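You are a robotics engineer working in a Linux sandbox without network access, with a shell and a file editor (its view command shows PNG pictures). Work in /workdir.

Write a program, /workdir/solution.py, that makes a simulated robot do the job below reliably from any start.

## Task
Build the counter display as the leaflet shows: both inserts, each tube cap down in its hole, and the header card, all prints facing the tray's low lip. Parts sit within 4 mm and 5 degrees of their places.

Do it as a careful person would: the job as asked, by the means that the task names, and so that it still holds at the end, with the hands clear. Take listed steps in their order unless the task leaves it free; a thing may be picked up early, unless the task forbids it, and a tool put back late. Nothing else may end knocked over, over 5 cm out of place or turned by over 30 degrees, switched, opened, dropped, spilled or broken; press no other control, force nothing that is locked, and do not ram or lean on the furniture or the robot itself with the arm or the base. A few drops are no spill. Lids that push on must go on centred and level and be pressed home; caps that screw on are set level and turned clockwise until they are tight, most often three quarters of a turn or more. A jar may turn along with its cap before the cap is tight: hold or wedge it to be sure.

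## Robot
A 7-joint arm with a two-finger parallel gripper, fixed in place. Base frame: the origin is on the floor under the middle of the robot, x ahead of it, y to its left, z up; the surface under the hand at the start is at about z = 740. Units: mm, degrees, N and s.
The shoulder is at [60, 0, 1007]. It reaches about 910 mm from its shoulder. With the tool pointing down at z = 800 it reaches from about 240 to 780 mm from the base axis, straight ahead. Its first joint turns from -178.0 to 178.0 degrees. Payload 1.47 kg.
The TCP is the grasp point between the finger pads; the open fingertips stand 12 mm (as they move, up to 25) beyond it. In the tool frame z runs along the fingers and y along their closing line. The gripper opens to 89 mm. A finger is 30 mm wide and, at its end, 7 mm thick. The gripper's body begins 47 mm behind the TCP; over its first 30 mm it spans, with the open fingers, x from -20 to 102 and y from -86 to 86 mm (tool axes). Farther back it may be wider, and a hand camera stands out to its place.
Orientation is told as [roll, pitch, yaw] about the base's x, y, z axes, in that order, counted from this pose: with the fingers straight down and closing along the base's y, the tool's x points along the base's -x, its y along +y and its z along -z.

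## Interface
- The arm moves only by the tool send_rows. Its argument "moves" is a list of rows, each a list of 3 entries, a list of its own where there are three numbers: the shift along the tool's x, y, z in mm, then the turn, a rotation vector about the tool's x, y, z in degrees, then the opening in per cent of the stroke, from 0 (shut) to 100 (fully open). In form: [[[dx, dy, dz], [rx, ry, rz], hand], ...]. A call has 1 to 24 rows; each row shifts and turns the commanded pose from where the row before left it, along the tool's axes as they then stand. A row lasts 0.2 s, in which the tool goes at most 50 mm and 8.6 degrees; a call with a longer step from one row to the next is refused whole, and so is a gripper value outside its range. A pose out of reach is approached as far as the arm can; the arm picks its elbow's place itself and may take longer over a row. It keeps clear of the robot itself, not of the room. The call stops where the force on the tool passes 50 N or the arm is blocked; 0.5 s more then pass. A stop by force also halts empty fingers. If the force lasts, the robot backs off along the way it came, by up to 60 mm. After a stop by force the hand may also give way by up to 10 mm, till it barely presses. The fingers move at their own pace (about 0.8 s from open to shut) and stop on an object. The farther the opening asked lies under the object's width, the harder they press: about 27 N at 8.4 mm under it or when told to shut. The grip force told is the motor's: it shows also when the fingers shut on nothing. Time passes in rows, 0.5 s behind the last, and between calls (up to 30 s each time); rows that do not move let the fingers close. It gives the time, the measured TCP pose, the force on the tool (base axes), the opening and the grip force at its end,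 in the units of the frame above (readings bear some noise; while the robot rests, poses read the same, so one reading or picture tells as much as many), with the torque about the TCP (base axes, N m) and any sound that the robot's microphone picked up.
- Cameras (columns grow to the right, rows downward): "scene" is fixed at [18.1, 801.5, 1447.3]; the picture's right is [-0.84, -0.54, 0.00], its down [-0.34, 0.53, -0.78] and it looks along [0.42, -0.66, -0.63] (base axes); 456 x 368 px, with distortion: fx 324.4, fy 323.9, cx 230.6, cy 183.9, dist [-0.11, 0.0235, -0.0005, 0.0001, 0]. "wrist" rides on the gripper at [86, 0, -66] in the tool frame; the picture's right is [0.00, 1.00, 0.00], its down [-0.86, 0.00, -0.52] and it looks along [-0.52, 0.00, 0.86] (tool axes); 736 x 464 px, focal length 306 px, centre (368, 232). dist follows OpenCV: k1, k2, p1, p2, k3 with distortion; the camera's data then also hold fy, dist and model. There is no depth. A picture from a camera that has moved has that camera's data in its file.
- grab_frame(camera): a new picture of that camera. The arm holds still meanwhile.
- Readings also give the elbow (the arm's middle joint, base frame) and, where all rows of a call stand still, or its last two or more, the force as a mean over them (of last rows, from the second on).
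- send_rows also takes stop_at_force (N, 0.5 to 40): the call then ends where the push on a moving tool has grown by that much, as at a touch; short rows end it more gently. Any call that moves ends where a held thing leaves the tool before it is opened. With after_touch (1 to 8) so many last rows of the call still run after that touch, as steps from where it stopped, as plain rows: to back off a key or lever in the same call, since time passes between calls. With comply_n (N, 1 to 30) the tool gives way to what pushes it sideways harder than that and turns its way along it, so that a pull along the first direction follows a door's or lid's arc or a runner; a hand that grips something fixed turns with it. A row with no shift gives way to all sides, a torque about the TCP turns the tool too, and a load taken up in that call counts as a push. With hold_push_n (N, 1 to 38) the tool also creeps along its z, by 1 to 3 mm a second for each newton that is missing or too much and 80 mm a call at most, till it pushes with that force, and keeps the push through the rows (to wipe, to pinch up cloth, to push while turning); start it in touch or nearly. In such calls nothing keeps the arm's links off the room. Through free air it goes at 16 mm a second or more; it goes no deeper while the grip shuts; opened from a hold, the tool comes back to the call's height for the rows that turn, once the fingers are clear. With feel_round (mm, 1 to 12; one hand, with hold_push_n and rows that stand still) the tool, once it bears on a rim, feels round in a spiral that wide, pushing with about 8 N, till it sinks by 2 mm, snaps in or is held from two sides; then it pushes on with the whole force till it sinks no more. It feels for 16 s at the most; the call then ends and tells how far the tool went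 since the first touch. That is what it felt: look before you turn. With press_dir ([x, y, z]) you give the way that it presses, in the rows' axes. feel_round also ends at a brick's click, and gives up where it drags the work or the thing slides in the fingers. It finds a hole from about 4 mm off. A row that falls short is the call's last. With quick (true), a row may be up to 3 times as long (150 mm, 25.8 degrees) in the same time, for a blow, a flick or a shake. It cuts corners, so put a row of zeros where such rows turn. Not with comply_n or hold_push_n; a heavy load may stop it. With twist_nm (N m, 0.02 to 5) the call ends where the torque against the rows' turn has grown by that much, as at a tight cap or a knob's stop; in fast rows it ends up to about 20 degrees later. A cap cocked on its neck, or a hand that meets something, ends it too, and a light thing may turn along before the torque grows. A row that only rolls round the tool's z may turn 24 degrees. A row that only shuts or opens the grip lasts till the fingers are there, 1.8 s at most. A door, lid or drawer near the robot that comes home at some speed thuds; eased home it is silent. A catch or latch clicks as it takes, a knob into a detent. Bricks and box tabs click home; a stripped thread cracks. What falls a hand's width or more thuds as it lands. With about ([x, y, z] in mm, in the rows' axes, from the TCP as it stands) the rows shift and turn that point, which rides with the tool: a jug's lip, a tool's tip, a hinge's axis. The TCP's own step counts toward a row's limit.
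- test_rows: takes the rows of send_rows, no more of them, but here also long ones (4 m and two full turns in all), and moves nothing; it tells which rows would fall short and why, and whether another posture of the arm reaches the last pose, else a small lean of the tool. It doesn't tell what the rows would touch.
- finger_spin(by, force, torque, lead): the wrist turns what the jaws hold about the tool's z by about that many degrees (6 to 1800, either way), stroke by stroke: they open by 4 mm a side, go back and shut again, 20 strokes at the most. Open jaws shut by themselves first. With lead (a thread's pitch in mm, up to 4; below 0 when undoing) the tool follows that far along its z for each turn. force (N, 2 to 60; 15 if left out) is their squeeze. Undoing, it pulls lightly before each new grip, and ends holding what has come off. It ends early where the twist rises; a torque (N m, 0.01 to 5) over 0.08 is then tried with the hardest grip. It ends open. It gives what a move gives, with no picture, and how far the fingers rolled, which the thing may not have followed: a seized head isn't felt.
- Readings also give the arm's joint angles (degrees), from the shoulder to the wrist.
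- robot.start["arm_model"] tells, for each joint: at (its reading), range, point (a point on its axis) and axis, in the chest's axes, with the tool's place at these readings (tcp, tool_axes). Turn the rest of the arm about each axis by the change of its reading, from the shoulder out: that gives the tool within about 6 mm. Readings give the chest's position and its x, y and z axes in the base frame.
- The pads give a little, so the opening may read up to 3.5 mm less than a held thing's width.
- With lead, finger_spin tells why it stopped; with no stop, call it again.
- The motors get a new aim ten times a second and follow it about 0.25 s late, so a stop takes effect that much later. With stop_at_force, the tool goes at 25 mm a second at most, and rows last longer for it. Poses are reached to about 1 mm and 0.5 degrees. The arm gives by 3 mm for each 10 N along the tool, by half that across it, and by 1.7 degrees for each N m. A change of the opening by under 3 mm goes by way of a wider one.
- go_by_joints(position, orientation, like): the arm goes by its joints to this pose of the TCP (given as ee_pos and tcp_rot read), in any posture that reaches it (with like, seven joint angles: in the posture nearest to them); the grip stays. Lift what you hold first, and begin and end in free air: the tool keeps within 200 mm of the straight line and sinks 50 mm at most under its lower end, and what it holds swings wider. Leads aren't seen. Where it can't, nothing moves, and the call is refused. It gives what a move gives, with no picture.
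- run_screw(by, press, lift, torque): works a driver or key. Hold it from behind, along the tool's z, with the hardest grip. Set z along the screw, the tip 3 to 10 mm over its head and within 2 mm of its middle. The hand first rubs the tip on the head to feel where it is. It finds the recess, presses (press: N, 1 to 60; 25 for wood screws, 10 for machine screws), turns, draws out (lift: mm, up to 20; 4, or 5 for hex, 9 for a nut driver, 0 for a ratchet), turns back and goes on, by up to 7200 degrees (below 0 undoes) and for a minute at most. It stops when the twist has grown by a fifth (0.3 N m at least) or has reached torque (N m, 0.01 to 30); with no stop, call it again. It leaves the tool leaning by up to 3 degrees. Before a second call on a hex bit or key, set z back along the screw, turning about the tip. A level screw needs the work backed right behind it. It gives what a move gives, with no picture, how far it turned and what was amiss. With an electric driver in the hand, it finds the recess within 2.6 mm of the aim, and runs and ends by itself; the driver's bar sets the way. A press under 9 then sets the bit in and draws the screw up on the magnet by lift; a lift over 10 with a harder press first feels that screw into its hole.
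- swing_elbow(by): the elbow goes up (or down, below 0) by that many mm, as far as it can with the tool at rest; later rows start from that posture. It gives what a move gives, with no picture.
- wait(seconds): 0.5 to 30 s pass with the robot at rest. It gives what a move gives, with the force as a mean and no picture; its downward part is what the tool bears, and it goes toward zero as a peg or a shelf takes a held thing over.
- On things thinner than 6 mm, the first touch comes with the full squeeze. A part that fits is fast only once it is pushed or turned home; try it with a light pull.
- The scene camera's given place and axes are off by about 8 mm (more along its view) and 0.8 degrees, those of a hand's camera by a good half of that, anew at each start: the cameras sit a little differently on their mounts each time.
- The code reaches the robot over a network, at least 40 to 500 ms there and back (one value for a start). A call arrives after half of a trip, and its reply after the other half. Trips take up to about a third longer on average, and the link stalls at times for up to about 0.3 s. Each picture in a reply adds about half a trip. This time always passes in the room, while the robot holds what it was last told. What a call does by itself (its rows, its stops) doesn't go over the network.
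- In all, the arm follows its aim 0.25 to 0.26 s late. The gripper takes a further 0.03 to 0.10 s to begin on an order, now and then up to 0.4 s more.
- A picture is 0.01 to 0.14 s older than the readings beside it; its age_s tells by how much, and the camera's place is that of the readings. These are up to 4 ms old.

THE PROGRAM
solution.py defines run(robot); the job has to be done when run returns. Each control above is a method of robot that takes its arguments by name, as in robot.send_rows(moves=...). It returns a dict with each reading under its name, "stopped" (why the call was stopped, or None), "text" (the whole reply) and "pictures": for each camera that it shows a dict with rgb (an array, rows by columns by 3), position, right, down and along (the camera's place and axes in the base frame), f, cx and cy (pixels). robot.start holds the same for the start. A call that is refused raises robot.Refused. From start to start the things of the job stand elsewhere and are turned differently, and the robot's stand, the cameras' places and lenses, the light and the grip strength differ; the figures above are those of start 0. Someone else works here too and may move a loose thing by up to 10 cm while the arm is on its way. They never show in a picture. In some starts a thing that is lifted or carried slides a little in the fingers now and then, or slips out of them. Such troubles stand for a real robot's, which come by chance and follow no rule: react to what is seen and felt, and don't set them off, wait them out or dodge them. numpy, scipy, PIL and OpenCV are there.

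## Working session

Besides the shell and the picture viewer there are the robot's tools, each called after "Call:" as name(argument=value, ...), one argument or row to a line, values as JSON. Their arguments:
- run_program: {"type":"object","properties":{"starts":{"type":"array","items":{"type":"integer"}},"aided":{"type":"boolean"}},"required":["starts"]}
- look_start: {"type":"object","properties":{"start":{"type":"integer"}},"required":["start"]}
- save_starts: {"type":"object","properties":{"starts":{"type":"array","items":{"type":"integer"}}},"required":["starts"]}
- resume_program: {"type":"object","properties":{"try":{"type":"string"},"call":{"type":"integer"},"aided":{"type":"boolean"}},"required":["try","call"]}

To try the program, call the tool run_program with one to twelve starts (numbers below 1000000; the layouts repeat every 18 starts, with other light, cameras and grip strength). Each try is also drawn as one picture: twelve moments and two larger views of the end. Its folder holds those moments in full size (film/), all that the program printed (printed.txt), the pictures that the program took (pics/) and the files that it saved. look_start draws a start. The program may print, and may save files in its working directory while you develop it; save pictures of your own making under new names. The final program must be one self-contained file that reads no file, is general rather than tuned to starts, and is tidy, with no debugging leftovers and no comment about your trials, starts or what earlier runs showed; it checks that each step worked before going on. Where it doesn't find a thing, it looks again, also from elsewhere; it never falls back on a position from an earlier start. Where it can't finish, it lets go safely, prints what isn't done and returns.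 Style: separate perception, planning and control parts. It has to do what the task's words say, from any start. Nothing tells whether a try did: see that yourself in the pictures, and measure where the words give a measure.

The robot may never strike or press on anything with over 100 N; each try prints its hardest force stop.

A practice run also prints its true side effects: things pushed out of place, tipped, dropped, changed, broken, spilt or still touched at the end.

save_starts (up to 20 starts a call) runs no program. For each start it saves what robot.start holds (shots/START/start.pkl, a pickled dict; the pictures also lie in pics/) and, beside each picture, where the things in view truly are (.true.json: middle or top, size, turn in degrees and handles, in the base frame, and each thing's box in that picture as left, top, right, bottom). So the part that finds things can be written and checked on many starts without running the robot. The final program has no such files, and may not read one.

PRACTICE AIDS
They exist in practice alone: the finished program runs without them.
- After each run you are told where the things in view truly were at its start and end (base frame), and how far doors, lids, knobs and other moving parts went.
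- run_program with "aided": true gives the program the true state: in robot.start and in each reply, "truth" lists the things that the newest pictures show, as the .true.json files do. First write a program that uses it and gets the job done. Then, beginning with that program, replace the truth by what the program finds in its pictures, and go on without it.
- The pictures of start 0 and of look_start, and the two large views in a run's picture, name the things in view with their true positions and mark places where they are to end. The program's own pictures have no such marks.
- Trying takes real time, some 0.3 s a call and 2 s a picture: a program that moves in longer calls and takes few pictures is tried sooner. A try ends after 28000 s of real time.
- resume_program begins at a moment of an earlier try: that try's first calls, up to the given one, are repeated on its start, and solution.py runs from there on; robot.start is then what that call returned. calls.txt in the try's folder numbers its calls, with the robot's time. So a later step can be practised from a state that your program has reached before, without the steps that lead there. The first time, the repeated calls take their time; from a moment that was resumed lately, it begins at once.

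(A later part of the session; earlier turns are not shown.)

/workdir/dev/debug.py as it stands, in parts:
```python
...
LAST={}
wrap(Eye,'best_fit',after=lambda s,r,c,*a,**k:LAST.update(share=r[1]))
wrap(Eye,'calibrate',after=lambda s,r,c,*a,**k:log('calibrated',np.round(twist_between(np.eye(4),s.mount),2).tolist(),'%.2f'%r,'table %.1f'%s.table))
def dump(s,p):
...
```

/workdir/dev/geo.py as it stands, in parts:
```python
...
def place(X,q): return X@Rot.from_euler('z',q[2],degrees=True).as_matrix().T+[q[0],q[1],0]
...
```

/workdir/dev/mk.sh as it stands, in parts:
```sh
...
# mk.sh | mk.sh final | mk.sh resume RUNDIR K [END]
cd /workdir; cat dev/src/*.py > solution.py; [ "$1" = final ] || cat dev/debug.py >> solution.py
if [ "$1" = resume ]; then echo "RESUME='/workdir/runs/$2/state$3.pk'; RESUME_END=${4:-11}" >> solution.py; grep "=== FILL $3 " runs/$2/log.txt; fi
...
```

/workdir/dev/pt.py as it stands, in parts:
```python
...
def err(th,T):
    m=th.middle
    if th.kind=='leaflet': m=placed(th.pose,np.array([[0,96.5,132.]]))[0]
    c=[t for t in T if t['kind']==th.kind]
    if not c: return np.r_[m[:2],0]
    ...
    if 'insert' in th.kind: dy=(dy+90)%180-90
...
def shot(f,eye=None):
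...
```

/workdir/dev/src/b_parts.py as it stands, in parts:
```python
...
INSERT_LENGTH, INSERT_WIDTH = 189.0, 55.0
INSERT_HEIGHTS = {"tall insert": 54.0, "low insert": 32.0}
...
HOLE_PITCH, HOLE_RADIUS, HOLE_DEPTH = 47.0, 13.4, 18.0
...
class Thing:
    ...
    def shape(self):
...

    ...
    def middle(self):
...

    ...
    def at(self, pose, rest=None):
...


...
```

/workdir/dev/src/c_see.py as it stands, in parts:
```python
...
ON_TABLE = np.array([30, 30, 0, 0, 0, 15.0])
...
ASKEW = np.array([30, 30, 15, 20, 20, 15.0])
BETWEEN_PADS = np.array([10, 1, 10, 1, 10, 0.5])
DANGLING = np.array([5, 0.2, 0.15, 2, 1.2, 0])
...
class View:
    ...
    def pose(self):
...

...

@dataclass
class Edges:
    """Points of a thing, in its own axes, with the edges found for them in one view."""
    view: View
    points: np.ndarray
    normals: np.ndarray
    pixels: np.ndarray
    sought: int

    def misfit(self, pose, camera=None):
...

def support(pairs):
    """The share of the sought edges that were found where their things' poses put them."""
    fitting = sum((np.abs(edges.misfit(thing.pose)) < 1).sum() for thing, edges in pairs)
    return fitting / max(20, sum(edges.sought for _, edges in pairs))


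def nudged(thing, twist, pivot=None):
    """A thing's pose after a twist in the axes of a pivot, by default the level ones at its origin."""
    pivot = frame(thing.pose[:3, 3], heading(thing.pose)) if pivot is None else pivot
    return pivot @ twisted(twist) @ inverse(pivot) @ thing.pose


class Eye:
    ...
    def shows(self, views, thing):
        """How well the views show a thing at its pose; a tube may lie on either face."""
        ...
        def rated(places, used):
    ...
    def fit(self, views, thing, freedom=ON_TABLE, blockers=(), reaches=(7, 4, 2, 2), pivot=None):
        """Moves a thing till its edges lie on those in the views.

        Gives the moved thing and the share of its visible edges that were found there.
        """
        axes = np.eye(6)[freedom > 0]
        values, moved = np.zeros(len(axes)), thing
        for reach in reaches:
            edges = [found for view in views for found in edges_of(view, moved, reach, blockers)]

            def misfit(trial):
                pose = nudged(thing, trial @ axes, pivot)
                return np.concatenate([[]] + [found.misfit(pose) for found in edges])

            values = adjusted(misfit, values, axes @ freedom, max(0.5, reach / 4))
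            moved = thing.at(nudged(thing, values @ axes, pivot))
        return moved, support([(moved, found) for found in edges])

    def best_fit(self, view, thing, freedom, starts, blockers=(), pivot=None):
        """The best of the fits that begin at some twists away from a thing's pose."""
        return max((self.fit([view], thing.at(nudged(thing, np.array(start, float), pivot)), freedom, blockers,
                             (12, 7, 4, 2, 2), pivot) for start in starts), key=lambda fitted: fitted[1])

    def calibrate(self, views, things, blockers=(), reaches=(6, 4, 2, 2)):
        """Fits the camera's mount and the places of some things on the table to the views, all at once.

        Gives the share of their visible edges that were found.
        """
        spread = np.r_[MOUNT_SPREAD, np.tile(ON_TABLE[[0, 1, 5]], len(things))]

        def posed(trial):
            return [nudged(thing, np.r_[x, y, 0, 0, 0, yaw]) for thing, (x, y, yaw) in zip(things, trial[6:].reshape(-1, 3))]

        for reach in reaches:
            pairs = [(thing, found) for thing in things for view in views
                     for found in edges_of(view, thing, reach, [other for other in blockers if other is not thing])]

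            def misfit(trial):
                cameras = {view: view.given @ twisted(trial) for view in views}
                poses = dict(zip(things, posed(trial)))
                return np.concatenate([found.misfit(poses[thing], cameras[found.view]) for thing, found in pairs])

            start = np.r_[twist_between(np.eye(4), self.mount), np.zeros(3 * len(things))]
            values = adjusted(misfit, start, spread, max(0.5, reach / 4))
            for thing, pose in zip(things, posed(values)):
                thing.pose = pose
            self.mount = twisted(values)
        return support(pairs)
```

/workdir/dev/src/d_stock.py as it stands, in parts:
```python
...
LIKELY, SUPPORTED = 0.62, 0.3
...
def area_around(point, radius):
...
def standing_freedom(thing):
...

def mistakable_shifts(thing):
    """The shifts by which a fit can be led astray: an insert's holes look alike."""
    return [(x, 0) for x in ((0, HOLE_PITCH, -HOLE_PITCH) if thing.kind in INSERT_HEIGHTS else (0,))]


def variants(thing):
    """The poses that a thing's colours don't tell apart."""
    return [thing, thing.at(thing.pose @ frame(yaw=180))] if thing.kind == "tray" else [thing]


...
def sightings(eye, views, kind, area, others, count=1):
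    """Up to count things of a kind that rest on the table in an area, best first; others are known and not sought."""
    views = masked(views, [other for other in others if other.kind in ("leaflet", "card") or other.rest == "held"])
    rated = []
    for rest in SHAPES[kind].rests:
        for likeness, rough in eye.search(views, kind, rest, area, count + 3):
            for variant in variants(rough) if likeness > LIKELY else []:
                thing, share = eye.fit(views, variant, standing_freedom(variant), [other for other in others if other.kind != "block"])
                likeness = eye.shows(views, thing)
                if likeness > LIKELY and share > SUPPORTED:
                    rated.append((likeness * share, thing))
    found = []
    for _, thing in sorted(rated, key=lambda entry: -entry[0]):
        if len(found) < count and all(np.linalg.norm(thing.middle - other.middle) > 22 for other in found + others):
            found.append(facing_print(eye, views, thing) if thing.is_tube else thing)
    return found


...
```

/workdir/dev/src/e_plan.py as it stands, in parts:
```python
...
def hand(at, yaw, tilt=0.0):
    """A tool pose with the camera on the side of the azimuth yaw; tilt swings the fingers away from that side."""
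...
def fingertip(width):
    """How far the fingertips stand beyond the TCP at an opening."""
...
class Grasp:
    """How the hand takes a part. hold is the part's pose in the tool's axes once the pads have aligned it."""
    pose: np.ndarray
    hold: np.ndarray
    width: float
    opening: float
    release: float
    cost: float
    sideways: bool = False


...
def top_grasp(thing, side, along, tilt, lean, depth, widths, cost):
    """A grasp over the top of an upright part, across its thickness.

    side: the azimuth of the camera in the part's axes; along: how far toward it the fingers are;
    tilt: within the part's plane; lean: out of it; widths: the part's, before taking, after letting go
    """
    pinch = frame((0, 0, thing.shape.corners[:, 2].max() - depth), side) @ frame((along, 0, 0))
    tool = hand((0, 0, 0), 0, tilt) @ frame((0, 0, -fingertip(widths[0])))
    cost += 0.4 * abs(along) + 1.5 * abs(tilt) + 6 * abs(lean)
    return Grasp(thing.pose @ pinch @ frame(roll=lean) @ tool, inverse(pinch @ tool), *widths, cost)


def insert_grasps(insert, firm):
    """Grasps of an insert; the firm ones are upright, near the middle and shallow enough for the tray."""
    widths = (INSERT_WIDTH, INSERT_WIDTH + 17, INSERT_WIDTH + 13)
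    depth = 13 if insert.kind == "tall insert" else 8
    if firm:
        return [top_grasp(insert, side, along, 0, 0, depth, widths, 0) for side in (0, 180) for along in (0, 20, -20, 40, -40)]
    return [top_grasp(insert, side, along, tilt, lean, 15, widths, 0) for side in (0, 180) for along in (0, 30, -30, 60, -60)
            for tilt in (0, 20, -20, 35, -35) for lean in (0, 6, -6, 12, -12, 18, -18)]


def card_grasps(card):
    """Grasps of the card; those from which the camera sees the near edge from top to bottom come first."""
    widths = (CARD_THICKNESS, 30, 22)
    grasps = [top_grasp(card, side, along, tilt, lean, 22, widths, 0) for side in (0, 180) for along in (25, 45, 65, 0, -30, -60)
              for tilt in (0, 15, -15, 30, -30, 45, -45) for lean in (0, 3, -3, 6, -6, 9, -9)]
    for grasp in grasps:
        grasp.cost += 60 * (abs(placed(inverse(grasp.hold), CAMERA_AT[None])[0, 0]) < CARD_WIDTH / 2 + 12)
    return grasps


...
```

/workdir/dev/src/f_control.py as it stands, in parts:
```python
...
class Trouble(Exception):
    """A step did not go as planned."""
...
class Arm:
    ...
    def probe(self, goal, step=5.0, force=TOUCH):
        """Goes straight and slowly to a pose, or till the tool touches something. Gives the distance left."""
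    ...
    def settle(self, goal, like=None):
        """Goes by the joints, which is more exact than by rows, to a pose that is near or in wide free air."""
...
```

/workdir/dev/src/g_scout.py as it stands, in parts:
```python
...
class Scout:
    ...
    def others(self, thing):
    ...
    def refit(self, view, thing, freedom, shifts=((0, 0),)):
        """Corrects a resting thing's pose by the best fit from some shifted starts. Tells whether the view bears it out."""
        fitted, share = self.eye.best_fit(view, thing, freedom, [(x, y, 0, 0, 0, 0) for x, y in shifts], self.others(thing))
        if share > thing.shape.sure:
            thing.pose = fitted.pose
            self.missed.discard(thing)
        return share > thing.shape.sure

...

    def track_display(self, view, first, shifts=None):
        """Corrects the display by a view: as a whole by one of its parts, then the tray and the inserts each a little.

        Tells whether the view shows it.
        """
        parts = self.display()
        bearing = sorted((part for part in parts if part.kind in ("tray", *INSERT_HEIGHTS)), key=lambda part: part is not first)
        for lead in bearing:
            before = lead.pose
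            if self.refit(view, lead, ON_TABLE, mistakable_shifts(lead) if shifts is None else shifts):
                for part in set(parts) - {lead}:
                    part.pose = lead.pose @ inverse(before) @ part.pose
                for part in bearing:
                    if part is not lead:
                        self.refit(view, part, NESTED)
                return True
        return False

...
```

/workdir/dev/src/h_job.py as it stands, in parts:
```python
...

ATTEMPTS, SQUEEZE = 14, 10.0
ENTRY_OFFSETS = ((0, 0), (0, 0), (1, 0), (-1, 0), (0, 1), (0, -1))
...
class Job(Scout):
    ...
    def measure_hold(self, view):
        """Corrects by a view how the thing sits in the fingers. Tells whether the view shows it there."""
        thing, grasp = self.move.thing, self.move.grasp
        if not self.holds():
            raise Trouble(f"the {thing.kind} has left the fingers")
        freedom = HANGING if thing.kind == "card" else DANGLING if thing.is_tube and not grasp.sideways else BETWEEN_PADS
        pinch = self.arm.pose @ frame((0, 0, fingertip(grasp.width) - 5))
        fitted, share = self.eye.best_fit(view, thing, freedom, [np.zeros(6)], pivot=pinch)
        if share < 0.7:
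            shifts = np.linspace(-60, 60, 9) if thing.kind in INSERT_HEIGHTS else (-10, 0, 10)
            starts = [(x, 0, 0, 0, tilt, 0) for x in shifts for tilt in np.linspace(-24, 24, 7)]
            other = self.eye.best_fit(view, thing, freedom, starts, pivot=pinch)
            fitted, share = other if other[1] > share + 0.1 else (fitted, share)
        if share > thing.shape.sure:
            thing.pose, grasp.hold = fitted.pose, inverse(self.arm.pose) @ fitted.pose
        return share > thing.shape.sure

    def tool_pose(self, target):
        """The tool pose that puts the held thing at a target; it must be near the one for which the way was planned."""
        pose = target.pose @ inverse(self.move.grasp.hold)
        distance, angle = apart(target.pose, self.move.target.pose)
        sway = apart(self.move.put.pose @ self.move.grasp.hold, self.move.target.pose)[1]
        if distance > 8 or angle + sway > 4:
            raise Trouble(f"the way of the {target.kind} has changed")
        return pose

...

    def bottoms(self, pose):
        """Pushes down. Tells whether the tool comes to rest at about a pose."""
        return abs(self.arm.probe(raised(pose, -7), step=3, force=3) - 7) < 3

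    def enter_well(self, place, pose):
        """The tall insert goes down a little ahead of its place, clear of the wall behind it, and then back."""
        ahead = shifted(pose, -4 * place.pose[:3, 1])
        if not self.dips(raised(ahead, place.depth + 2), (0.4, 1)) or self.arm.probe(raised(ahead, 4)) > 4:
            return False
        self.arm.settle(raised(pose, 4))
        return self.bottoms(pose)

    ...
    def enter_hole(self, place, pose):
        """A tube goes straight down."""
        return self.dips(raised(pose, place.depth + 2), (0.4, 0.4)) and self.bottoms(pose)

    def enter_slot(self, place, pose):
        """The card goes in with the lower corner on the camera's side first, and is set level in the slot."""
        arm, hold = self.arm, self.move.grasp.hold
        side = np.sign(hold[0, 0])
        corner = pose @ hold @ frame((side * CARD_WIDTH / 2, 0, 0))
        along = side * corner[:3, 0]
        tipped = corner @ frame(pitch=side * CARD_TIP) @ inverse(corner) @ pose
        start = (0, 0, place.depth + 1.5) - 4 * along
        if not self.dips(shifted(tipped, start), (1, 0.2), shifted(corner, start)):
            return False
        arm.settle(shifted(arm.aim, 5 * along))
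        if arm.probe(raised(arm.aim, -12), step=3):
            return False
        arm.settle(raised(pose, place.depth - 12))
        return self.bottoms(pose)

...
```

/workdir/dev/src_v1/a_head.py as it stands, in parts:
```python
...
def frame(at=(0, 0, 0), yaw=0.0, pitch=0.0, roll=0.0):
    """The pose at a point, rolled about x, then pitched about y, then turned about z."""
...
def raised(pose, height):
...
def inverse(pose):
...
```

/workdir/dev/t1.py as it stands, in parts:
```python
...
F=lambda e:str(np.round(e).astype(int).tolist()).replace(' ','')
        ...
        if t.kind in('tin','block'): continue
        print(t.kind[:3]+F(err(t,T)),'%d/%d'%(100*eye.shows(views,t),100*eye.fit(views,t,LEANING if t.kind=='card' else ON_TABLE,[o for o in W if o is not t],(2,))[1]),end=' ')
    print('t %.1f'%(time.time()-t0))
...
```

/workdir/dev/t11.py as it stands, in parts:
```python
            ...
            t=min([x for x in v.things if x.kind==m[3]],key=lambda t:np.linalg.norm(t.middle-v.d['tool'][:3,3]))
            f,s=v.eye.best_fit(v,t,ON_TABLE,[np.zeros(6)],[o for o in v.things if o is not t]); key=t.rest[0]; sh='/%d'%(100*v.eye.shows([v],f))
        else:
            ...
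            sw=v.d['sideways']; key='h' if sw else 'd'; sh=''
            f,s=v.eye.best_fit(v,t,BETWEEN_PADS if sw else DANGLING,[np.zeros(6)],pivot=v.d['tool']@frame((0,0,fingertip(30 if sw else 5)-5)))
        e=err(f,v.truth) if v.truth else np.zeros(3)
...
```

```bash
cd /workdir && python3 - <<'EOF'
p='dev/src/c_see.py'; s=open(p).read()
old=s[s.index("def support(pairs):"):s.index("def nudged(")]
s=s.replace(old,'''@dataclass
class Fit:
    """A thing at a fitted pose, with how many of its edges were found there, and their share of those in view."""
    thing: Thing
    count: int
    share: float


''')
s=s.replace('''        """Moves a thing till its edges lie on those in the views.

        Gives the moved thing and the share of its visible edges that were found there.
        """
''','''        """Moves a thing till its edges lie on those in the views."""
''')
s=s.replace('''        return moved, support([(moved, found) for found in edges])
''','''        count = sum((np.abs(found.misfit(moved.pose)) < 1).sum() for found in edges)
        return Fit(moved, count, count / max(20, sum(found.sought for found in edges)))
''')
s=s.replace('''        """The best of the fits that begin at some twists away from a thing's pose."""
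        return max((self.fit([view], thing.at(nudged(thing, np.array(start, float), pivot)), freedom, blockers,
                             (12, 7, 4, 2, 2), pivot) for start in starts), key=lambda fitted: fitted[1])
''','''        """Of the fits that begin at some twists away from a thing's pose, the one that explains most edges."""
        fits = [self.fit([view], thing.at(nudged(thing, np.array(start, float), pivot)), freedom, blockers,
                         (12, 7, 4, 2, 2), pivot) for start in starts]
        return max(fits, key=lambda fit: (fit.share > thing.shape.sure, fit.count))
''')
s=s.replace('''        """Fits the camera's mount and the places of some things on the table to the views, all at once.

        Gives the share of their visible edges that were found.
        """
''','''        """Fits the camera's mount and the places of some things on the table to the views, all at once."""
''')
s=s.replace("        return support(pairs)\n","")
open(p,'w').write(s)

p='dev/src/d_stock.py'; s=open(p).read()
s=s.replace('''                thing, share = eye.fit(views, variant, standing_freedom(variant), [other for other in others if other.kind != "block"])
                likeness = eye.shows(views, thing)
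                if likeness > LIKELY and share > SUPPORTED:
                    rated.append((likeness * share, thing))
''','''                fit = eye.fit(views, variant, standing_freedom(variant), [other for other in others if other.kind != "block"])
                likeness = eye.shows(views, fit.thing)
                if likeness > LIKELY and fit.share > SUPPORTED:
                    rated.append((likeness * fit.share, fit.thing))
''')
old=s[s.index("def mistakable_shifts("):s.index("def variants(")]
s=s.replace(old,"")
open(p,'w').write(s)

p='dev/src/g_scout.py'; s=open(p).read()
old=s[s.index("        fitted, share = self.eye.best_fit(view, thing, freedom, [(x, y"):s.index("    def track_display(")]
s=s.replace(old,'''        fit = self.eye.best_fit(view, thing, freedom, [(x, y, 0, 0, 0, 0) for x, y in shifts], self.others(thing))
        if fit.share > thing.shape.sure:
            thing.pose = fit.thing.pose
            self.missed.discard(thing)
        return fit.share > thing.shape.sure

    def expect(self, view, thing):
        """Corrects the pose of a thing on the table. An insert's holes look alike, and it may have landed on something."""
        if thing.kind in INSERT_HEIGHTS:
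            shifts = [(x * HOLE_PITCH, 0) for x in (0, 1, -1)]
            seen = self.refit(view, thing, ON_TABLE, shifts) or self.refit(view, thing, ASKEW, shifts)
        else:
            seen = self.refit(view, thing, standing_freedom(thing))
        if not seen:
            self.missed.add(thing)
            raise Trouble(f"the {thing.kind} is not where it was")

''')
s=s.replace("def track_display(self, view, first, shifts=None):","def track_display(self, view, first, shifts=((0, 0),)):")
s=s.replace("mistakable_shifts(lead) if shifts is None else shifts","shifts")
open(p,'w').write(s)

p='dev/src/h_job.py'; s=open(p).read()
old=s[s.index("        fitted, share = self.eye.best_fit(view, thing, freedom, [np.zeros(6)], pivot=pinch)"):s.index("    def tool_pose(")]
s=s.replace(old,'''        fit = self.eye.best_fit(view, thing, freedom, [np.zeros(6)], pivot=pinch)
        if fit.share < 0.7:
            shifts = np.linspace(-60, 60, 9) if thing.kind in INSERT_HEIGHTS else (-10, 0, 10)
            starts = [(x, 0, 0, 0, tilt, 0) for x in shifts for tilt in np.linspace(-24, 24, 7)]
            other = self.eye.best_fit(view, thing, freedom, starts, pivot=pinch)
            fit = other if other.share > fit.share + 0.1 else fit
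        if fit.share > thing.shape.sure:
            thing.pose, grasp.hold = fit.thing.pose, inverse(self.arm.pose) @ fit.thing.pose
        return fit.share > thing.shape.sure

''')
s=s.replace('''    def bottoms(self, pose):
        """Pushes down. Tells whether the tool comes to rest at about a pose."""
        return abs(self.arm.probe(raised(pose, -7), step=3, force=3) - 7) < 3
''','''    def bottoms(self, pose, early=3.0):
        """Pushes down. Tells whether the tool comes to rest at about a pose, or at most so much earlier."""
        return -3 < self.arm.probe(raised(pose, -7), step=3, force=3) - 7 < early
''')
s=s.replace("(0.4, 0.4)) and self.bottoms(pose)","(0.4, 0.4)) and self.bottoms(pose, SLIDE)")
s=s.replace('''        arm.settle(raised(pose, place.depth - 12))
        return self.bottoms(pose)''','''        arm.settle(raised(pose, place.depth - 12))
        return self.bottoms(pose, SLIDE)''')
s=s.replace('''        self.arm.settle(raised(pose, 4))
        return self.bottoms(pose)''','''        self.arm.settle(raised(pose, 4))
        return self.bottoms(pose)''')
s=s.replace("ATTEMPTS, SQUEEZE = 14, 10.0","ATTEMPTS, SQUEEZE, SLIDE = 14, 10.0, 12.0")
open(p,'w').write(s)

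p='dev/src/e_plan.py'; s=open(p).read()
old=s[s.index("    pinch = frame((0, 0, thing.shape.corners[:, 2].max() - depth), side)"):s.index("def card_grasps(")]
s=s.replace(old,'''    pinch = frame((0, 0, thing.shape.corners[:, 2].max() - depth), side) @ frame((along, 0, 0))
    tool = hand((0, 0, 0), 0, tilt) @ frame((0, 0, -fingertip(widths[0])))
    leaning = pinch @ frame(roll=lean) @ tool
    cost += 0.4 * abs(along) + 1.5 * abs(tilt) + 6 * abs(lean)
    return Grasp(thing.pose @ leaning, inverse(leaning if thing.kind in INSERT_HEIGHTS else pinch @ tool), *widths, cost)


def insert_grasps(insert, firm):
    """Grasps of an insert; the firm ones are upright, near the middle and shallow enough for the tray."""

    def widths(lean):
        width = INSERT_WIDTH + 0.22 * abs(lean)
        return width, width + 17, width + 13

    depth = 17 if insert.kind == "tall insert" else 11
    if firm:
        return [top_grasp(insert, side, along, 0, 0, depth, widths(0), 0) for side in (0, 180) for along in (0, 20, -20, 40, -40)]
    return [top_grasp(insert, side, along, tilt, lean, 15, widths(lean), 0) for side in (0, 180)
            for along in (0, 30, -30, 60, -60) for tilt in (0, 20, -20, 35, -35) for lean in (0, 6, -6, 12, -12, 18, -18)]


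''')
s=s.replace("hold is the part's pose in the tool's axes once the pads have aligned it.","hold is the part's pose in the tool's axes; the pads align a thin part with them.")
open(p,'w').write(s)

p='dev/debug.py'; s=open(p).read()
s=s.replace("LAST.update(share=r[1])","LAST.update(share=r.share)").replace(""",'%.2f'%r,'table""",""",'table""")
open(p,'w').write(s)
for p in ('dev/t11.py','dev/t1.py'):
    s=open(p).read()
    s=s.replace("f,s=v.eye.best_fit(v,t,ON_TABLE,[np.zeros(6)],[o for o in v.things if o is not t]);","F=v.eye.best_fit(v,t,ON_TABLE,[np.zeros(6)],[o for o in v.things if o is not t]); f,s=F.thing,F.share;")
    s=s.replace("f,s=v.eye.best_fit(v,t,BETWEEN_PADS if sw else DANGLING,[np.zeros(6)],pivot=v.d['tool']@frame((0,0,fingertip(30 if sw else 5)-5)))","F=v.eye.best_fit(v,t,BETWEEN_PADS if sw else DANGLING,[np.zeros(6)],pivot=v.d['tool']@frame((0,0,fingertip(30 if sw else 5)-5))); f,s=F.thing,F.share")
    s=s.replace("(2,))[1])","(2,)).share)")
    open(p,'w').write(s)
EOF
cat > dev/t10.py <<'EOF'
exec(open('/workdir/dev/pt.py').read())
for r,k,kind in (('021_start1',16,'tall insert'),('021_start1',23,'tall insert'),('021_start16',30,'tall insert'),('021_start16',11,'tall insert'),('021_start16',15,'low insert'),('021_start16',20,'tall insert'),('021_start1',29,'tall insert')):
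    v=shot('/workdir/runs/%s/p%03d.pkl'%(r,k)); t=v.get(kind)
    print(r,k,[(F.count,round(F.share,2),round(np.hypot(*err(F.thing,v.truth)[:2]))) for x in (0,47,-47) for F in [v.eye.best_fit(v,t,ON_TABLE,[(x,0,0,0,0,0)],[o for o in v.things if o is not t])]])
for k in (43,45,56):
    v=shot('/workdir/runs/021_start16/p%03d.pkl'%k); t=min([x for x in v.things if x.kind=='pink tube'],key=lambda t:np.linalg.norm(t.middle[:2]-(431,282)))
    print(k,[(f.rest,f.middle) for f in sightings(v.eye,[v],t.kind,area_around(t.middle,190),[o for o in v.things if o is not t])])
EOF
python3 dev/t10.py; (python3 dev/t1.py 0 9 > /tmp/a.txt & python3 dev/t1.py 9 18 > /tmp/b.txt; wait); cat /tmp/a.txt /tmp/b.txt | cut -c1-330
```

```text
021_start1 16 [(np.int64(187), np.float64(0.81), 1), (np.int64(150), np.float64(0.82), 46), (np.int64(145), np.float64(0.8), 48)]
021_start1 23 [(np.int64(101), np.float64(0.72), 0), (np.int64(72), np.float64(0.69), 46), (np.int64(98), np.float64(0.82), 48)]
021_start16 30 [(np.int64(160), np.float64(0.96), 0), (np.int64(139), np.float64(0.97), 47), (np.int64(107), np.float64(0.8), 47)]
021_start16 11 [(np.int64(456), np.float64(0.89), 0), (np.int64(274), np.float64(0.75), 48), (np.int64(268), np.float64(0.56), 46)]
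021_start16 15 [(np.int64(456), np.float64(0.89), 1), (np.int64(258), np.float64(0.55), 46), (np.int64(298), np.float64(0.7), 48)]
021_start16 20 [(np.int64(89), np.float64(0.66), 0), (np.int64(67), np.float64(0.47), 46), (np.int64(46), np.float64(0.41), 47)]
021_start1 29 [(np.int64(99), np.float64(0.7), 0), (np.int64(69), np.float64(0.68), 46), (np.int64(98), np.float64(0.84), 48)]
43 [('upright', array([457.6 , 290.59, 790.38]))]
45 [('upright', array([425.56, 281.78, 790.38]))]
56 [('upright', array([414.63, 279.57, 790.38]))]
start19 14 [5,-1,16] lea[925,242,0] 90/14 car[1,-1,1] 95/80 tra[0,0,0] 94/90 tal[1,0,1] 94/94 low[0,0,0] 94/96 cre[1,0,0] 94/79 cre[1,0,-1] 93/72 pin[1,0,0] 88/91 pin[1,0,0] 88/83 pin[0,0,0] 87/77 gre[0,-1,-1] 89/84 gre[0,1,0] 86/81 gre[1,0,0] 85/81 t 14.4
start20 14 [-5,-4,-2] lea[918,179,0] 93/59 car[1,0,1] 85/86 tra[0,1,0] 91/78 tal[-1,0,1] 92/93 low[0,0,0] 94/97 cre[-1,0,-1] 92/80 cre[1,1,0] 94/78 pin[1,1,0] 89/91 pin[0,0,0] 87/81 pin[0,0,0] 88/80 gre[0,1,0] 87/85 gre[0,0,0] 88/78 gre[0,0,0] 88/75 t 13.9
start21 15 [4,-5,8] lea[938,297,0] 87/30 car[2,-2,0] 95/64 tra[2,-1,0] 88/84 tal[2,-2,0] 93/89 low[2,-1,0] 94/90 cre[2,-1,0] 94/79 cre[1,0,0] 94/59 pin[1,-1,0] 86/87 pin[1,-1,0] 86/85 pin[2,0,0] 92/75 gre[1,-1,0] 85/85 gre[2,0,0] 89/75 gre[1,0,0] 84/77 t 14.2
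start22 15 [-4,-1,-2] lea[-2,1,1] 91/53 car[0,1,0] 92/80 tra[-1,1,0] 92/76 tal[-1,0,0] 94/97 low[-1,1,0] 94/94 cre[0,1,1] 94/78 cre[-2,0,1] 89/66 pin[0,1,0] 93/81 pin[0,0,0] 90/75 pin[-1,1,0] 89/75 gre[0,0,1] 87/85 gre[0,1,0] 90/78 gre[-1,0,0] 92/70 t 16.1
start24 15 [3,2,8] lea[-1,-5,1] 95/55 car[3,-7,0] 69/37 tra[-2,-4,0] 91/49 tal[-1,-6,0] 93/70 low[0,-7,0] 94/77 cre[-3,-2,0] 94/76 cre[-1,-7,0] 94/75 pin[0,-4,-1] 89/74 pin[-3,-2,0] 90/70 pin[1,-5,0] 92/68 gre[-3,-3,0] 85/70 gre[1,-5,0] 90/66 gre[1,-4,0] 84/69 t 13.5
start25 15 [-2,4,6] lea[1,1,1] 94/59 car[2,-1,1] 95/80 tra[1,1,0] 93/78 tal[0,1,0] 94/95 low[-1,0,0] 94/94 cre[1,1,0] 94/80 cre[0,0,0] 92/70 pin[1,1,0] 88/85 pin[0,1,0] 88/79 pin[1,1,0] 92/74 gre[1,0,0] 92/80 gre[0,0,1] 92/77 gre[1,0,0] 86/79 t 13.2
start26 15 [-3,0,0] lea[939,308,0] 89/27 car[2,0,0] 94/93 tra[1,1,0] 91/91 tal[0,1,0] 94/96 low[0,1,0] 94/97 cre[1,0,0] 93/84 cre[0,0,0] 92/72 pin[0,0,0] 87/92 pin[2,0,0] 88/89 pin[0,1,0] 87/78 gre[1,0,0] 88/88 gre[0,1,0] 89/82 gre[1,1,0] 91/79 t 13.4
start27 15 [-1,1,-5] lea[856,359,0] 91/40 car[2,0,0] 89/80 tra[1,1,0] 92/76 tal[1,1,0] 93/93 low[1,1,0] 94/93 cre[1,0,0] 93/80 cre[1,2,0] 92/64 pin[1,0,0] 87/86 pin[1,1,0] 84/88 pin[1,1,0] 90/78 gre[1,0,0] 81/88 gre[1,2,0] 94/76 gre[1,1,0] 87/82 t 13.3
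start28 15 [-4,-2,-3] lea[955,294,0] 80/10 car[2,0,1] 95/71 tra[0,1,0] 90/54 tal[-1,2,0] 94/96 low[-1,0,0] 94/93 cre[1,1,1] 94/76 cre[-2,0,-1] 92/67 pin[1,1,0] 85/93 pin[1,1,1] 87/79 pin[0,1,0] 85/76 gre[-1,1,0] 87/80 gre[1,0,0] 83/78 gre[-1,1,0] 87/75 t 14.3
start18 15 [-3,-1,0] lea[1,-2,1] 94/36 car[-1,-1,0] 93/81 tra[1,0,0] 93/69 tal[0,-2,0] 94/93 low[0,-2,0] 94/91 cre[1,0,0] 89/69 cre[1,-1,0] 85/68 pin[0,-1,0] 90/81 pin[0,0,-1] 94/74 pin[0,-1,0] 89/72 gre[1,0,-1] 86/78 gre[1,-1,0] 90/73 gre[0,0,0] 93/70 t 15.5
start23 15 [-1,-2,0] lea[0,3,1] 94/46 car[0,2,1] 85/89 tra[0,2,1] 92/71 tal[-2,2,1] 94/84 low[-1,1,0] 94/93 cre[1,1,0] 92/76 cre[-1,0,0] 89/61 pin[0,2,0] 91/81 pin[-1,1,1] 92/79 pin[1,2,0] 85/79 gre[-1,0,1] 91/78 gre[-1,1,0] 90/78 gre[1,1,0] 94/72 t 12.3
start29 14 [2,2,1] lea[916,254,0] 94/46 car[1,1,0] 92/80 tra[0,1,0] 89/78 tal[-1,1,0] 93/97 low[-1,0,0] 94/94 cre[-1,0,-1] 93/81 cre[1,0,1] 94/78 pin[1,1,0] 82/93 pin[1,1,0] 93/78 pin[0,1,0] 85/84 gre[0,1,0] 84/86 gre[-1,1,0] 88/83 gre[1,1,0] 86/78 t 13.2
start30 14 [-1,-3,4] lea[0,1,0] 90/40 car[1,-1,1] 91/80 tra[0,1,0] 90/84 tal[0,0,0] 93/95 low[0,0,0] 94/96 cre[1,0,0] 93/84 cre[0,0,0] 94/77 pin[0,0,0] 90/87 pin[0,0,0] 90/85 pin[0,0,0] 89/83 gre[0,0,0] 86/89 gre[0,1,0] 86/85 gre[0,0,0] 87/80 t 15.2
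start31 15 [1,0,-1] lea[919,316,0] 88/52 car[1,3,0] 95/78 tra[0,3,1] 90/70 tal[-3,3,0] 94/95 low[-2,2,0] 94/85 cre[1,2,1] 95/81 cre[-3,2,0] 91/68 pin[0,2,0] 85/91 pin[2,2,1] 90/79 pin[-2,2,0] 84/82 gre[1,2,0] 85/87 gre[-1,3,0] 89/78 gre[-2,3,0] 84/76 t 13.3
start32 15 [-2,3,8] lea[866,318,0] 88/31 car[1,0,0] 92/79 tra[1,0,0] 90/57 tal[1,0,0] 93/95 low[1,0,0] 94/94 cre[1,-1,0] 94/74 cre[2,1,0] 94/73 pin[0,-1,0] 84/90 pin[0,1,0] 87/85 pin[1,0,0] 85/83 gre[1,0,-1] 88/84 gre[1,1,0] 91/77 gre[0,0,-1] 86/81 t 13.4
start33 14 [1,1,7] lea[933,195,0] 94/36 car[1,-2,1] 95/81 tra[0,0,0] 94/60 tal[0,0,0] 94/95 low[0,-1,0] 94/95 cre[0,0,0] 93/78 cre[1,1,0] 92/69 pin[0,0,0] 88/89 pin[0,0,0] 85/91 pin[1,0,-1] 85/83 gre[1,0,0] 87/84 gre[0,0,0] 85/83 gre[1,0,0] 85/78 t 13.1
start34 14 [-1,0,3] lea[904,226,0] 93/41 car[2,1,1] 95/80 tra[1,2,0] 89/76 tal[-1,1,0] 94/84 low[0,1,0] 94/89 cre[-1,1,0] 92/77 cre[2,2,0] 93/73 pin[2,2,0] 94/76 pin[1,2,0] 86/81 pin[0,2,0] 86/80 gre[0,2,0] 86/89 gre[2,2,0] 82/86 gre[0,2,0] 85/78 t 13.2
start35 15 [4,-2,-4] lea[929,188,0] 95/36 car[1,-2,0] 89/91 tra[-1,-1,1] 94/74 tal[-2,-2,0] 94/87 low[-2,-1,0] 94/90 cre[-1,-2,0] 93/75 cre[0,-1,0] 93/72 pin[-1,-1,0] 86/91 pin[-1,0,0] 85/84 pin[0,-1,0] 89/78 gre[-1,0,0] 84/86 gre[-1,0,0] 82/81 gre[-1,-1,1] 84/74 t 13.1
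```

```bash
cd /workdir && ls dev dev/src && wc -l dev/src/* && cat dev/src/a_head.py dev/src/b_parts.py
```

```text
dev:
arm2.py
base.py
cal005.pkl
col.py
col2.py
crop.py
debug.py
fk0.py
geo.py
kin.py
leaf.py
leaf2.py
leaf3.py
lg.sh
meas.py
mk.sh
mont.py
pt.py
sheet.py
show.py
show2.py
src
src_v0
src_v1
t.py
t1.py
t10.py
t11.py
t2.py
t3.py
t5.py
t6.py
t7.py
t8.py
t9.py

dev/src:
a_head.py
b_parts.py
c_see.py
d_stock.py
e_plan.py
f_control.py
g_scout.py
h_job.py
   95 dev/src/a_head.py
  217 dev/src/b_parts.py
  366 dev/src/c_see.py
   84 dev/src/d_stock.py
  534 dev/src/e_plan.py
  127 dev/src/f_control.py
  202 dev/src/g_scout.py
  338 dev/src/h_job.py
 1963 total
"""Builds the counter display: two inserts, eight tubes and the header card go into the tray.

Units are millimetres, degrees and newtons. Poses are 4 x 4 matrices in the base frame.
"""
import collections
import copy
import itertools
from dataclasses import dataclass, field, replace

import cv2
import numpy as np
from scipy.sparse.csgraph import dijkstra
from scipy.spatial.transform import Rotation


# ======================================================================================
# Geometry
# ======================================================================================

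UP = np.array([0.0, 0, 1])


def frame(at=(0, 0, 0), yaw=0.0, pitch=0.0, roll=0.0):
    """The pose at a point, rolled about x, then pitched about y, then turned about z."""
    pose = np.eye(4)
    pose[:3, :3] = Rotation.from_euler("xyz", [roll, pitch, yaw], degrees=True).as_matrix()
    pose[:3, 3] = at
    return pose


def twisted(twist):
    """The pose of a shift and a rotation vector."""
    pose = np.eye(4)
    pose[:3, :3] = Rotation.from_rotvec(twist[3:6], degrees=True).as_matrix()
    pose[:3, 3] = twist[:3]
    return pose


def twist_between(start, end):
    """The shift and the rotation vector that lead from one pose to another, in the first one's axes."""
    step = inverse(start) @ end
    return np.r_[step[:3, 3], Rotation.from_matrix(step[:3, :3]).as_rotvec(degrees=True)]


def apart(one, other):
    """The distance and the angle between two poses."""
    twist = twist_between(one, other)
    return np.linalg.norm(twist[:3]), np.linalg.norm(twist[3:])


def shifted(pose, shift):
    moved = pose.copy()
    moved[:3, 3] += shift
    return moved


def raised(pose, height):
    return shifted(pose, (0, 0, height))


def inverse(pose):
    return np.linalg.inv(pose)


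def placed(poses, points):
    """Points given in the axes of one pose, or of a stack of poses, in the base frame."""
    return points @ np.swapaxes(poses[..., :3, :3], -1, -2) + poses[..., None, :3, 3]


def heading(pose):
    """The azimuth of a pose's x axis."""
    return np.degrees(np.arctan2(pose[1, 0], pose[0, 0]))


def wrapped(angle):
    return (angle + 180) % 360 - 180


def unit(vectors):
    return vectors / np.maximum(np.linalg.norm(vectors, axis=-1, keepdims=True), 1e-9)


def lattice(xs, ys, zs):
    return np.array(list(itertools.product(xs, ys, zs)), float)


def circle(radius, centre, count=24):
    angles = np.linspace(0, 2 * np.pi, count, endpoint=False)
    return np.c_[np.cos(angles), np.sin(angles), 0 * angles] * radius + centre


def ramp(values, low, high):
    return np.clip((values - low) / (high - low), 0, 1)


# ======================================================================================
# The parts and the leaflet's plan
# ======================================================================================
# A part's origin is the middle of its underside, z is up and the print faces -y.
# The underside of a tube is its cap.

TABLE_HEIGHT = 740.0
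TRAY_FLOOR, TRAY_RIM = 4.0, 38.0
WELL_FRONT, WELL_BACK, SLOT_MIDDLE = -60.4, 53.7, 58.7
INSERT_LENGTH, INSERT_WIDTH = 189.0, 55.0
INSERT_HEIGHTS = {"tall insert": 54.0, "low insert": 32.0}
INSERT_PLACES = {"tall insert": WELL_BACK - 28.4, "low insert": WELL_FRONT + 29.2}
HOLE_PITCH, HOLE_RADIUS, HOLE_DEPTH = 47.0, 13.4, 18.0
HOLE_XS = HOLE_PITCH * np.array([-1.5, -0.5, 0.5, 1.5])
TUBE_LENGTH, CRIMP_WIDTH, CAP_RADIUS, CAP_HEIGHT = 100.0, 38.0, 12.0, 17.5
CARD_WIDTH, CARD_HEIGHT, CARD_THICKNESS, CARD_FOOT = 189.0, 200.0, 2.8, 8.0
TUBE_ROWS = {"tall insert": ("cream", "cream", "pink", "pink"), "low insert": ("pink", "green", "green", "green")}


@dataclass
class Patch:
    """Points that show a colour, or any other colour, to a camera on the side that they face."""
    colour: str
    points: np.ndarray
    shown: bool = True
    facing: tuple = None


@dataclass
class Rim:
    """Points on the border of a coloured surface, with the directions out of it and in which it faces.

    In pictures the colour ends there, or gives way to a "darker" or "paler" one.
    """
    colour: str
    points: np.ndarray
    outward: np.ndarray
    facing: np.ndarray
    beyond: str = "darker"


@dataclass
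class Shape:
    """What a part looks like and which room it takes.

    pieces:  the corners of the convex pieces that make up the part; colour fills its outline
    boxes:   (pose, half size) of boxes that cover it
    rests:   for each way in which it rests on the table, its pose there and the patches that it
             shows; the first patch lies over the middle and looks the same at any heading
    sure:    the share of its edges that a close view must show for it to be there
    """
    pieces: list
    colour: str
    boxes: list
    rests: dict
    rims: list = field(default_factory=list)
    headings: tuple = (-180, 180, 6)
    grain: float = 8.0
    sure: float = 0.65

    def __post_init__(self):
        self.corners = np.vstack(self.pieces)
        self.middle = (self.corners.min(0) + self.corners.max(0)) / 2


def box(xs, ys, zs, pose=np.eye(4)):
    low, high = np.array([xs, ys, zs], float).T
    return pose @ frame((low + high) / 2), (high - low) / 2


def both(half):
    return (-half, half)


def tray_shape():
    side = [(-63.5, 0), (63.5, 0), (63.5, TRAY_RIM), (24, TRAY_RIM), (-63.5, 20)]
    around = np.r_[lattice(both(110), (-45, 0, 45), [25]), lattice((-75, -25, 25, 75), both(75), [25])]
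    patches = [Patch("brown", lattice([0], [0], (5, 15))),
               Patch("brown", lattice((-92, -45, 45, 92), (-56, 0, 56), [15])),
               Patch("brown", around, shown=False)]
    boxes = [box(both(99), both(63.5), (0, 20)), box(both(99), (WELL_BACK, 63.5), (0, TRAY_RIM)),
             box((-99, -96), (-30, 63.5), (0, TRAY_RIM)), box((96, 99), (-30, 63.5), (0, TRAY_RIM))]
    corners = np.array([(x, y, z) for x in both(99) for y, z in side], float)
    return Shape([corners], "brown", boxes, {"upright": (np.eye(4), patches)}, headings=(-90, 90, 6), sure=0.5)


def insert_shape(height):
    xs, ys = both(INSERT_LENGTH / 2), both(INSERT_WIDTH / 2)
    spokes = circle(1, (0, 0, 0), 32)
    rims = [Rim("tan", HOLE_RADIUS * spokes + (x, 0, height), -spokes, UP) for x in HOLE_XS]
    for sign in both(1):
        rims += [Rim("tan", lattice(np.linspace(-92, 92, 47), [sign * ys[1]], [height]), (0, sign, 0), UP),
                 Rim("tan", lattice([sign * xs[1]], np.linspace(-25, 25, 13), [height]), (sign, 0, 0), UP)]
    around = np.r_[lattice(both(103), (-15, 15), [height]), lattice((-70, 0, 70), both(36), [height])]
    patches = [Patch("tan", lattice([0], [0], [height])),
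               Patch("tan", np.r_[lattice((-88, -47, 0, 47, 88), (-21, 21), [height]), lattice(both(47), [0], [height])]),
               Patch("bright tan", lattice(HOLE_XS, both(5), [height]), shown=False),
               Patch("bright tan", around, shown=False)]
    return Shape([lattice(xs, ys, (0, height))], "tan", [box(xs, ys, (0, height))], {"upright": (np.eye(4), patches)},
                 rims, headings=(-90, 90, 5), grain=6.0)


def tube_section(height):
    """Half the width and half the thickness of a tube at a height."""
    return np.array([np.interp(height, (CAP_HEIGHT, 93), (CAP_RADIUS, half)) for half in (CRIMP_WIDTH / 2, 0.8)])


def tube_shape(colour):
    sections = [circle(1, (0, 0, z), 32) * (*tube_section(z), 1) for z in (0, CAP_HEIGHT, 36, 55, 74, 93, TUBE_LENGTH)]
    face = lambda xs, zs: np.array([(x, -0.8 * tube_section(z)[1], z) for x in xs for z in zs])
    body = np.r_[face(both(6), (30, 45)), face(both(9), (60, 75))]
    beside = np.r_[lattice(both(20), [0], (10, 40)), lattice(both(25), [0], (70, 95)), lattice(both(8), [0], [109])]
    lying = [Patch(colour + " print", lattice([0], (-3, 3), [50])), Patch(colour + " print", body),
             Patch(colour, np.r_[face((-12, 0, 12), [90]), face(both(5), [24])]),
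             Patch("white", face((-5, 0, 5), (5, 11))), Patch("table", beside),
             Patch(colour, face([0], (-8, 7)), shown=False)]
    standing = [Patch(colour + " print", lattice([0], [0], (30, 55, 80))), Patch(colour + " print", body * (1, 0, 1)),
                Patch(colour, lattice((-12, 0, 12), [0], [88])),
                Patch(colour, np.r_[lattice([0], both(20), (25, 55)), lattice(both(10), both(12), [95])], shown=False)]
    print_up = frame((0, 0, 8), roll=-98) @ frame((0, 0, -TUBE_LENGTH / 2))
    rests = {"lying": (print_up, lying), "upright": (np.eye(4), standing)}
    boxes = [box(both(15.5), both(12.5), (0, 55)), box(both(CRIMP_WIDTH / 2), both(7.5), (55, TUBE_LENGTH))]
    spokes = circle(1, (0, 0, 0), 32)
    rims = [Rim("coloured", sections[1], -UP, spokes, "paler"), Rim("cap", sections[0], -UP, spokes)]
    return Shape([np.r_[pair] for pair in zip(sections, sections[1:])], "part", boxes, rests, rims,
                 headings=(-180, 180, 10), grain=5.0, sure=0.5)


def card_shape():
    xs, ys, front = both(CARD_WIDTH / 2), both(CARD_THICKNESS / 2), (0, -1, 0)
    patches = [Patch("card", lattice([0], [0], (55, 90)), facing=front),
               Patch("card", lattice((-84, -40, 40, 84), [0], (55, 90)), facing=front),
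               Patch("card", lattice(both(80), [0], (10, 25)), facing=front),
               Patch("card", lattice(both(106), [0], (20, 60, 100)), shown=False, facing=front),
               Patch("pale", lattice(np.linspace(-80, 80, 7), [-3], (160, 188)), facing=front),
               Patch("white", lattice((-48, -16, 16, 48), [-16], [12]))]
    rims = [Rim("board", lattice(np.linspace(-90, 90, 16), [y], [CARD_HEIGHT]), (0, np.sign(y), 0), UP) for y in ys]
    for x in xs:
        end, across = (np.sign(x), 0, 0), np.linspace(-0.6, 0.6, 4)
        rims += [*[Rim("board", lattice([x], [y], np.arange(10, CARD_HEIGHT, 8)), (0, np.sign(y), 0), end) for y in ys],
                 Rim("board", lattice([x], across, [0]), -UP, end),
                 Rim("board", lattice([x], across, [CARD_HEIGHT]), UP, end, "paler")]
    return Shape([lattice(xs, ys, (0, CARD_HEIGHT))], "print", [box(xs, ys, (0, CARD_HEIGHT))],
                 {"upright": (frame((0, 0, CARD_FOOT), roll=2), patches)}, rims, headings=(-180, 180, 5), sure=0.3)


def block_shape():
    xs, ys = both(60), both(35)
    return Shape([lattice(xs, ys, (0, 34))], "white", [box(xs, ys, (0, 34))], {})


def obstacle_shape():
    return Shape([lattice(both(40), both(40), (0, 60))], "part", [box(both(40), both(40), (0, 60))], {})


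def leaflet_shape():
    slant = frame(roll=-27)
    sheet = lambda xs, zs: placed(slant, lattice(xs, [0], zs))
    patches = [Patch("table", lattice([0], [-14], [0])),
               Patch("paper", sheet(np.linspace(-195, 195, 9), [9])),
               Patch("paper", sheet(both(198), (40, 80, 120))),
               Patch("coloured", sheet((35, 50, 65, 130, 150, 170), (42, 58))),
               Patch("table", lattice(np.linspace(-195, 195, 7), [-14], [0])),
               *[Patch("table", sheet([x], (3, 12, 21, 30))) for x in both(226)]]
    return Shape([sheet(both(210), (0, 297))], "paper", [box(both(210), (0, 60), (0, 297), slant)],
                 {"upright": (np.eye(4), patches)}, headings=(-135, -45, 3), grain=10.0)


def tin_shape():
    patches = [Patch("blue", lattice([0], [0], (15, 35))), Patch("blue", circle(22, (0, 0, 20), 8)),
               Patch("blue", circle(55, (0, 0, 5), 8), shown=False)]
    corners = np.r_[circle(35, (0, 0, 0)), circle(35, (0, 0, 110))]
    return Shape([corners], "part", [box(both(40), both(40), (0, 120))], {"upright": (np.eye(4), patches)},
                 headings=(0, 1, 1))


SHAPES = {"tray": tray_shape(), "card": card_shape(), "block": block_shape(), "leaflet": leaflet_shape(),
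          "tin": tin_shape(), "obstacle": obstacle_shape(),
          **{name: insert_shape(height) for name, height in INSERT_HEIGHTS.items()},
          **{colour + " tube": tube_shape(colour) for colour in ("cream", "pink", "green")}}


@dataclass(eq=False)
class Thing:
    """A part in the room. rest is how it lies on the table, or "held", or "built" once in the display."""
    kind: str
    pose: np.ndarray
    rest: str = "upright"

    @property
    def shape(self):
        return SHAPES[self.kind]

    @property
    def middle(self):
        return placed(self.pose, self.shape.middle[None])[0]

    @property
    def is_tube(self):
        return self.kind.endswith("tube")

    def at(self, pose, rest=None):
        return Thing(self.kind, pose, rest or self.rest)


def block_of(card):
    """The slotted block in which a card stands."""
    level = frame((*card.pose[:2, 3], card.pose[2, 3] - CARD_FOOT), heading(card.pose))
    return Thing("block", level)


def solids(things):
    """The boxes that cover some things: poses that map into each box's axes, and half sizes."""
    boxes = [(inverse(thing.pose @ pose), half) for thing in things for pose, half in thing.shape.boxes]
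    return np.reshape([pose for pose, _ in boxes], (-1, 4, 4)), np.reshape([half for _, half in boxes], (-1, 3))
```

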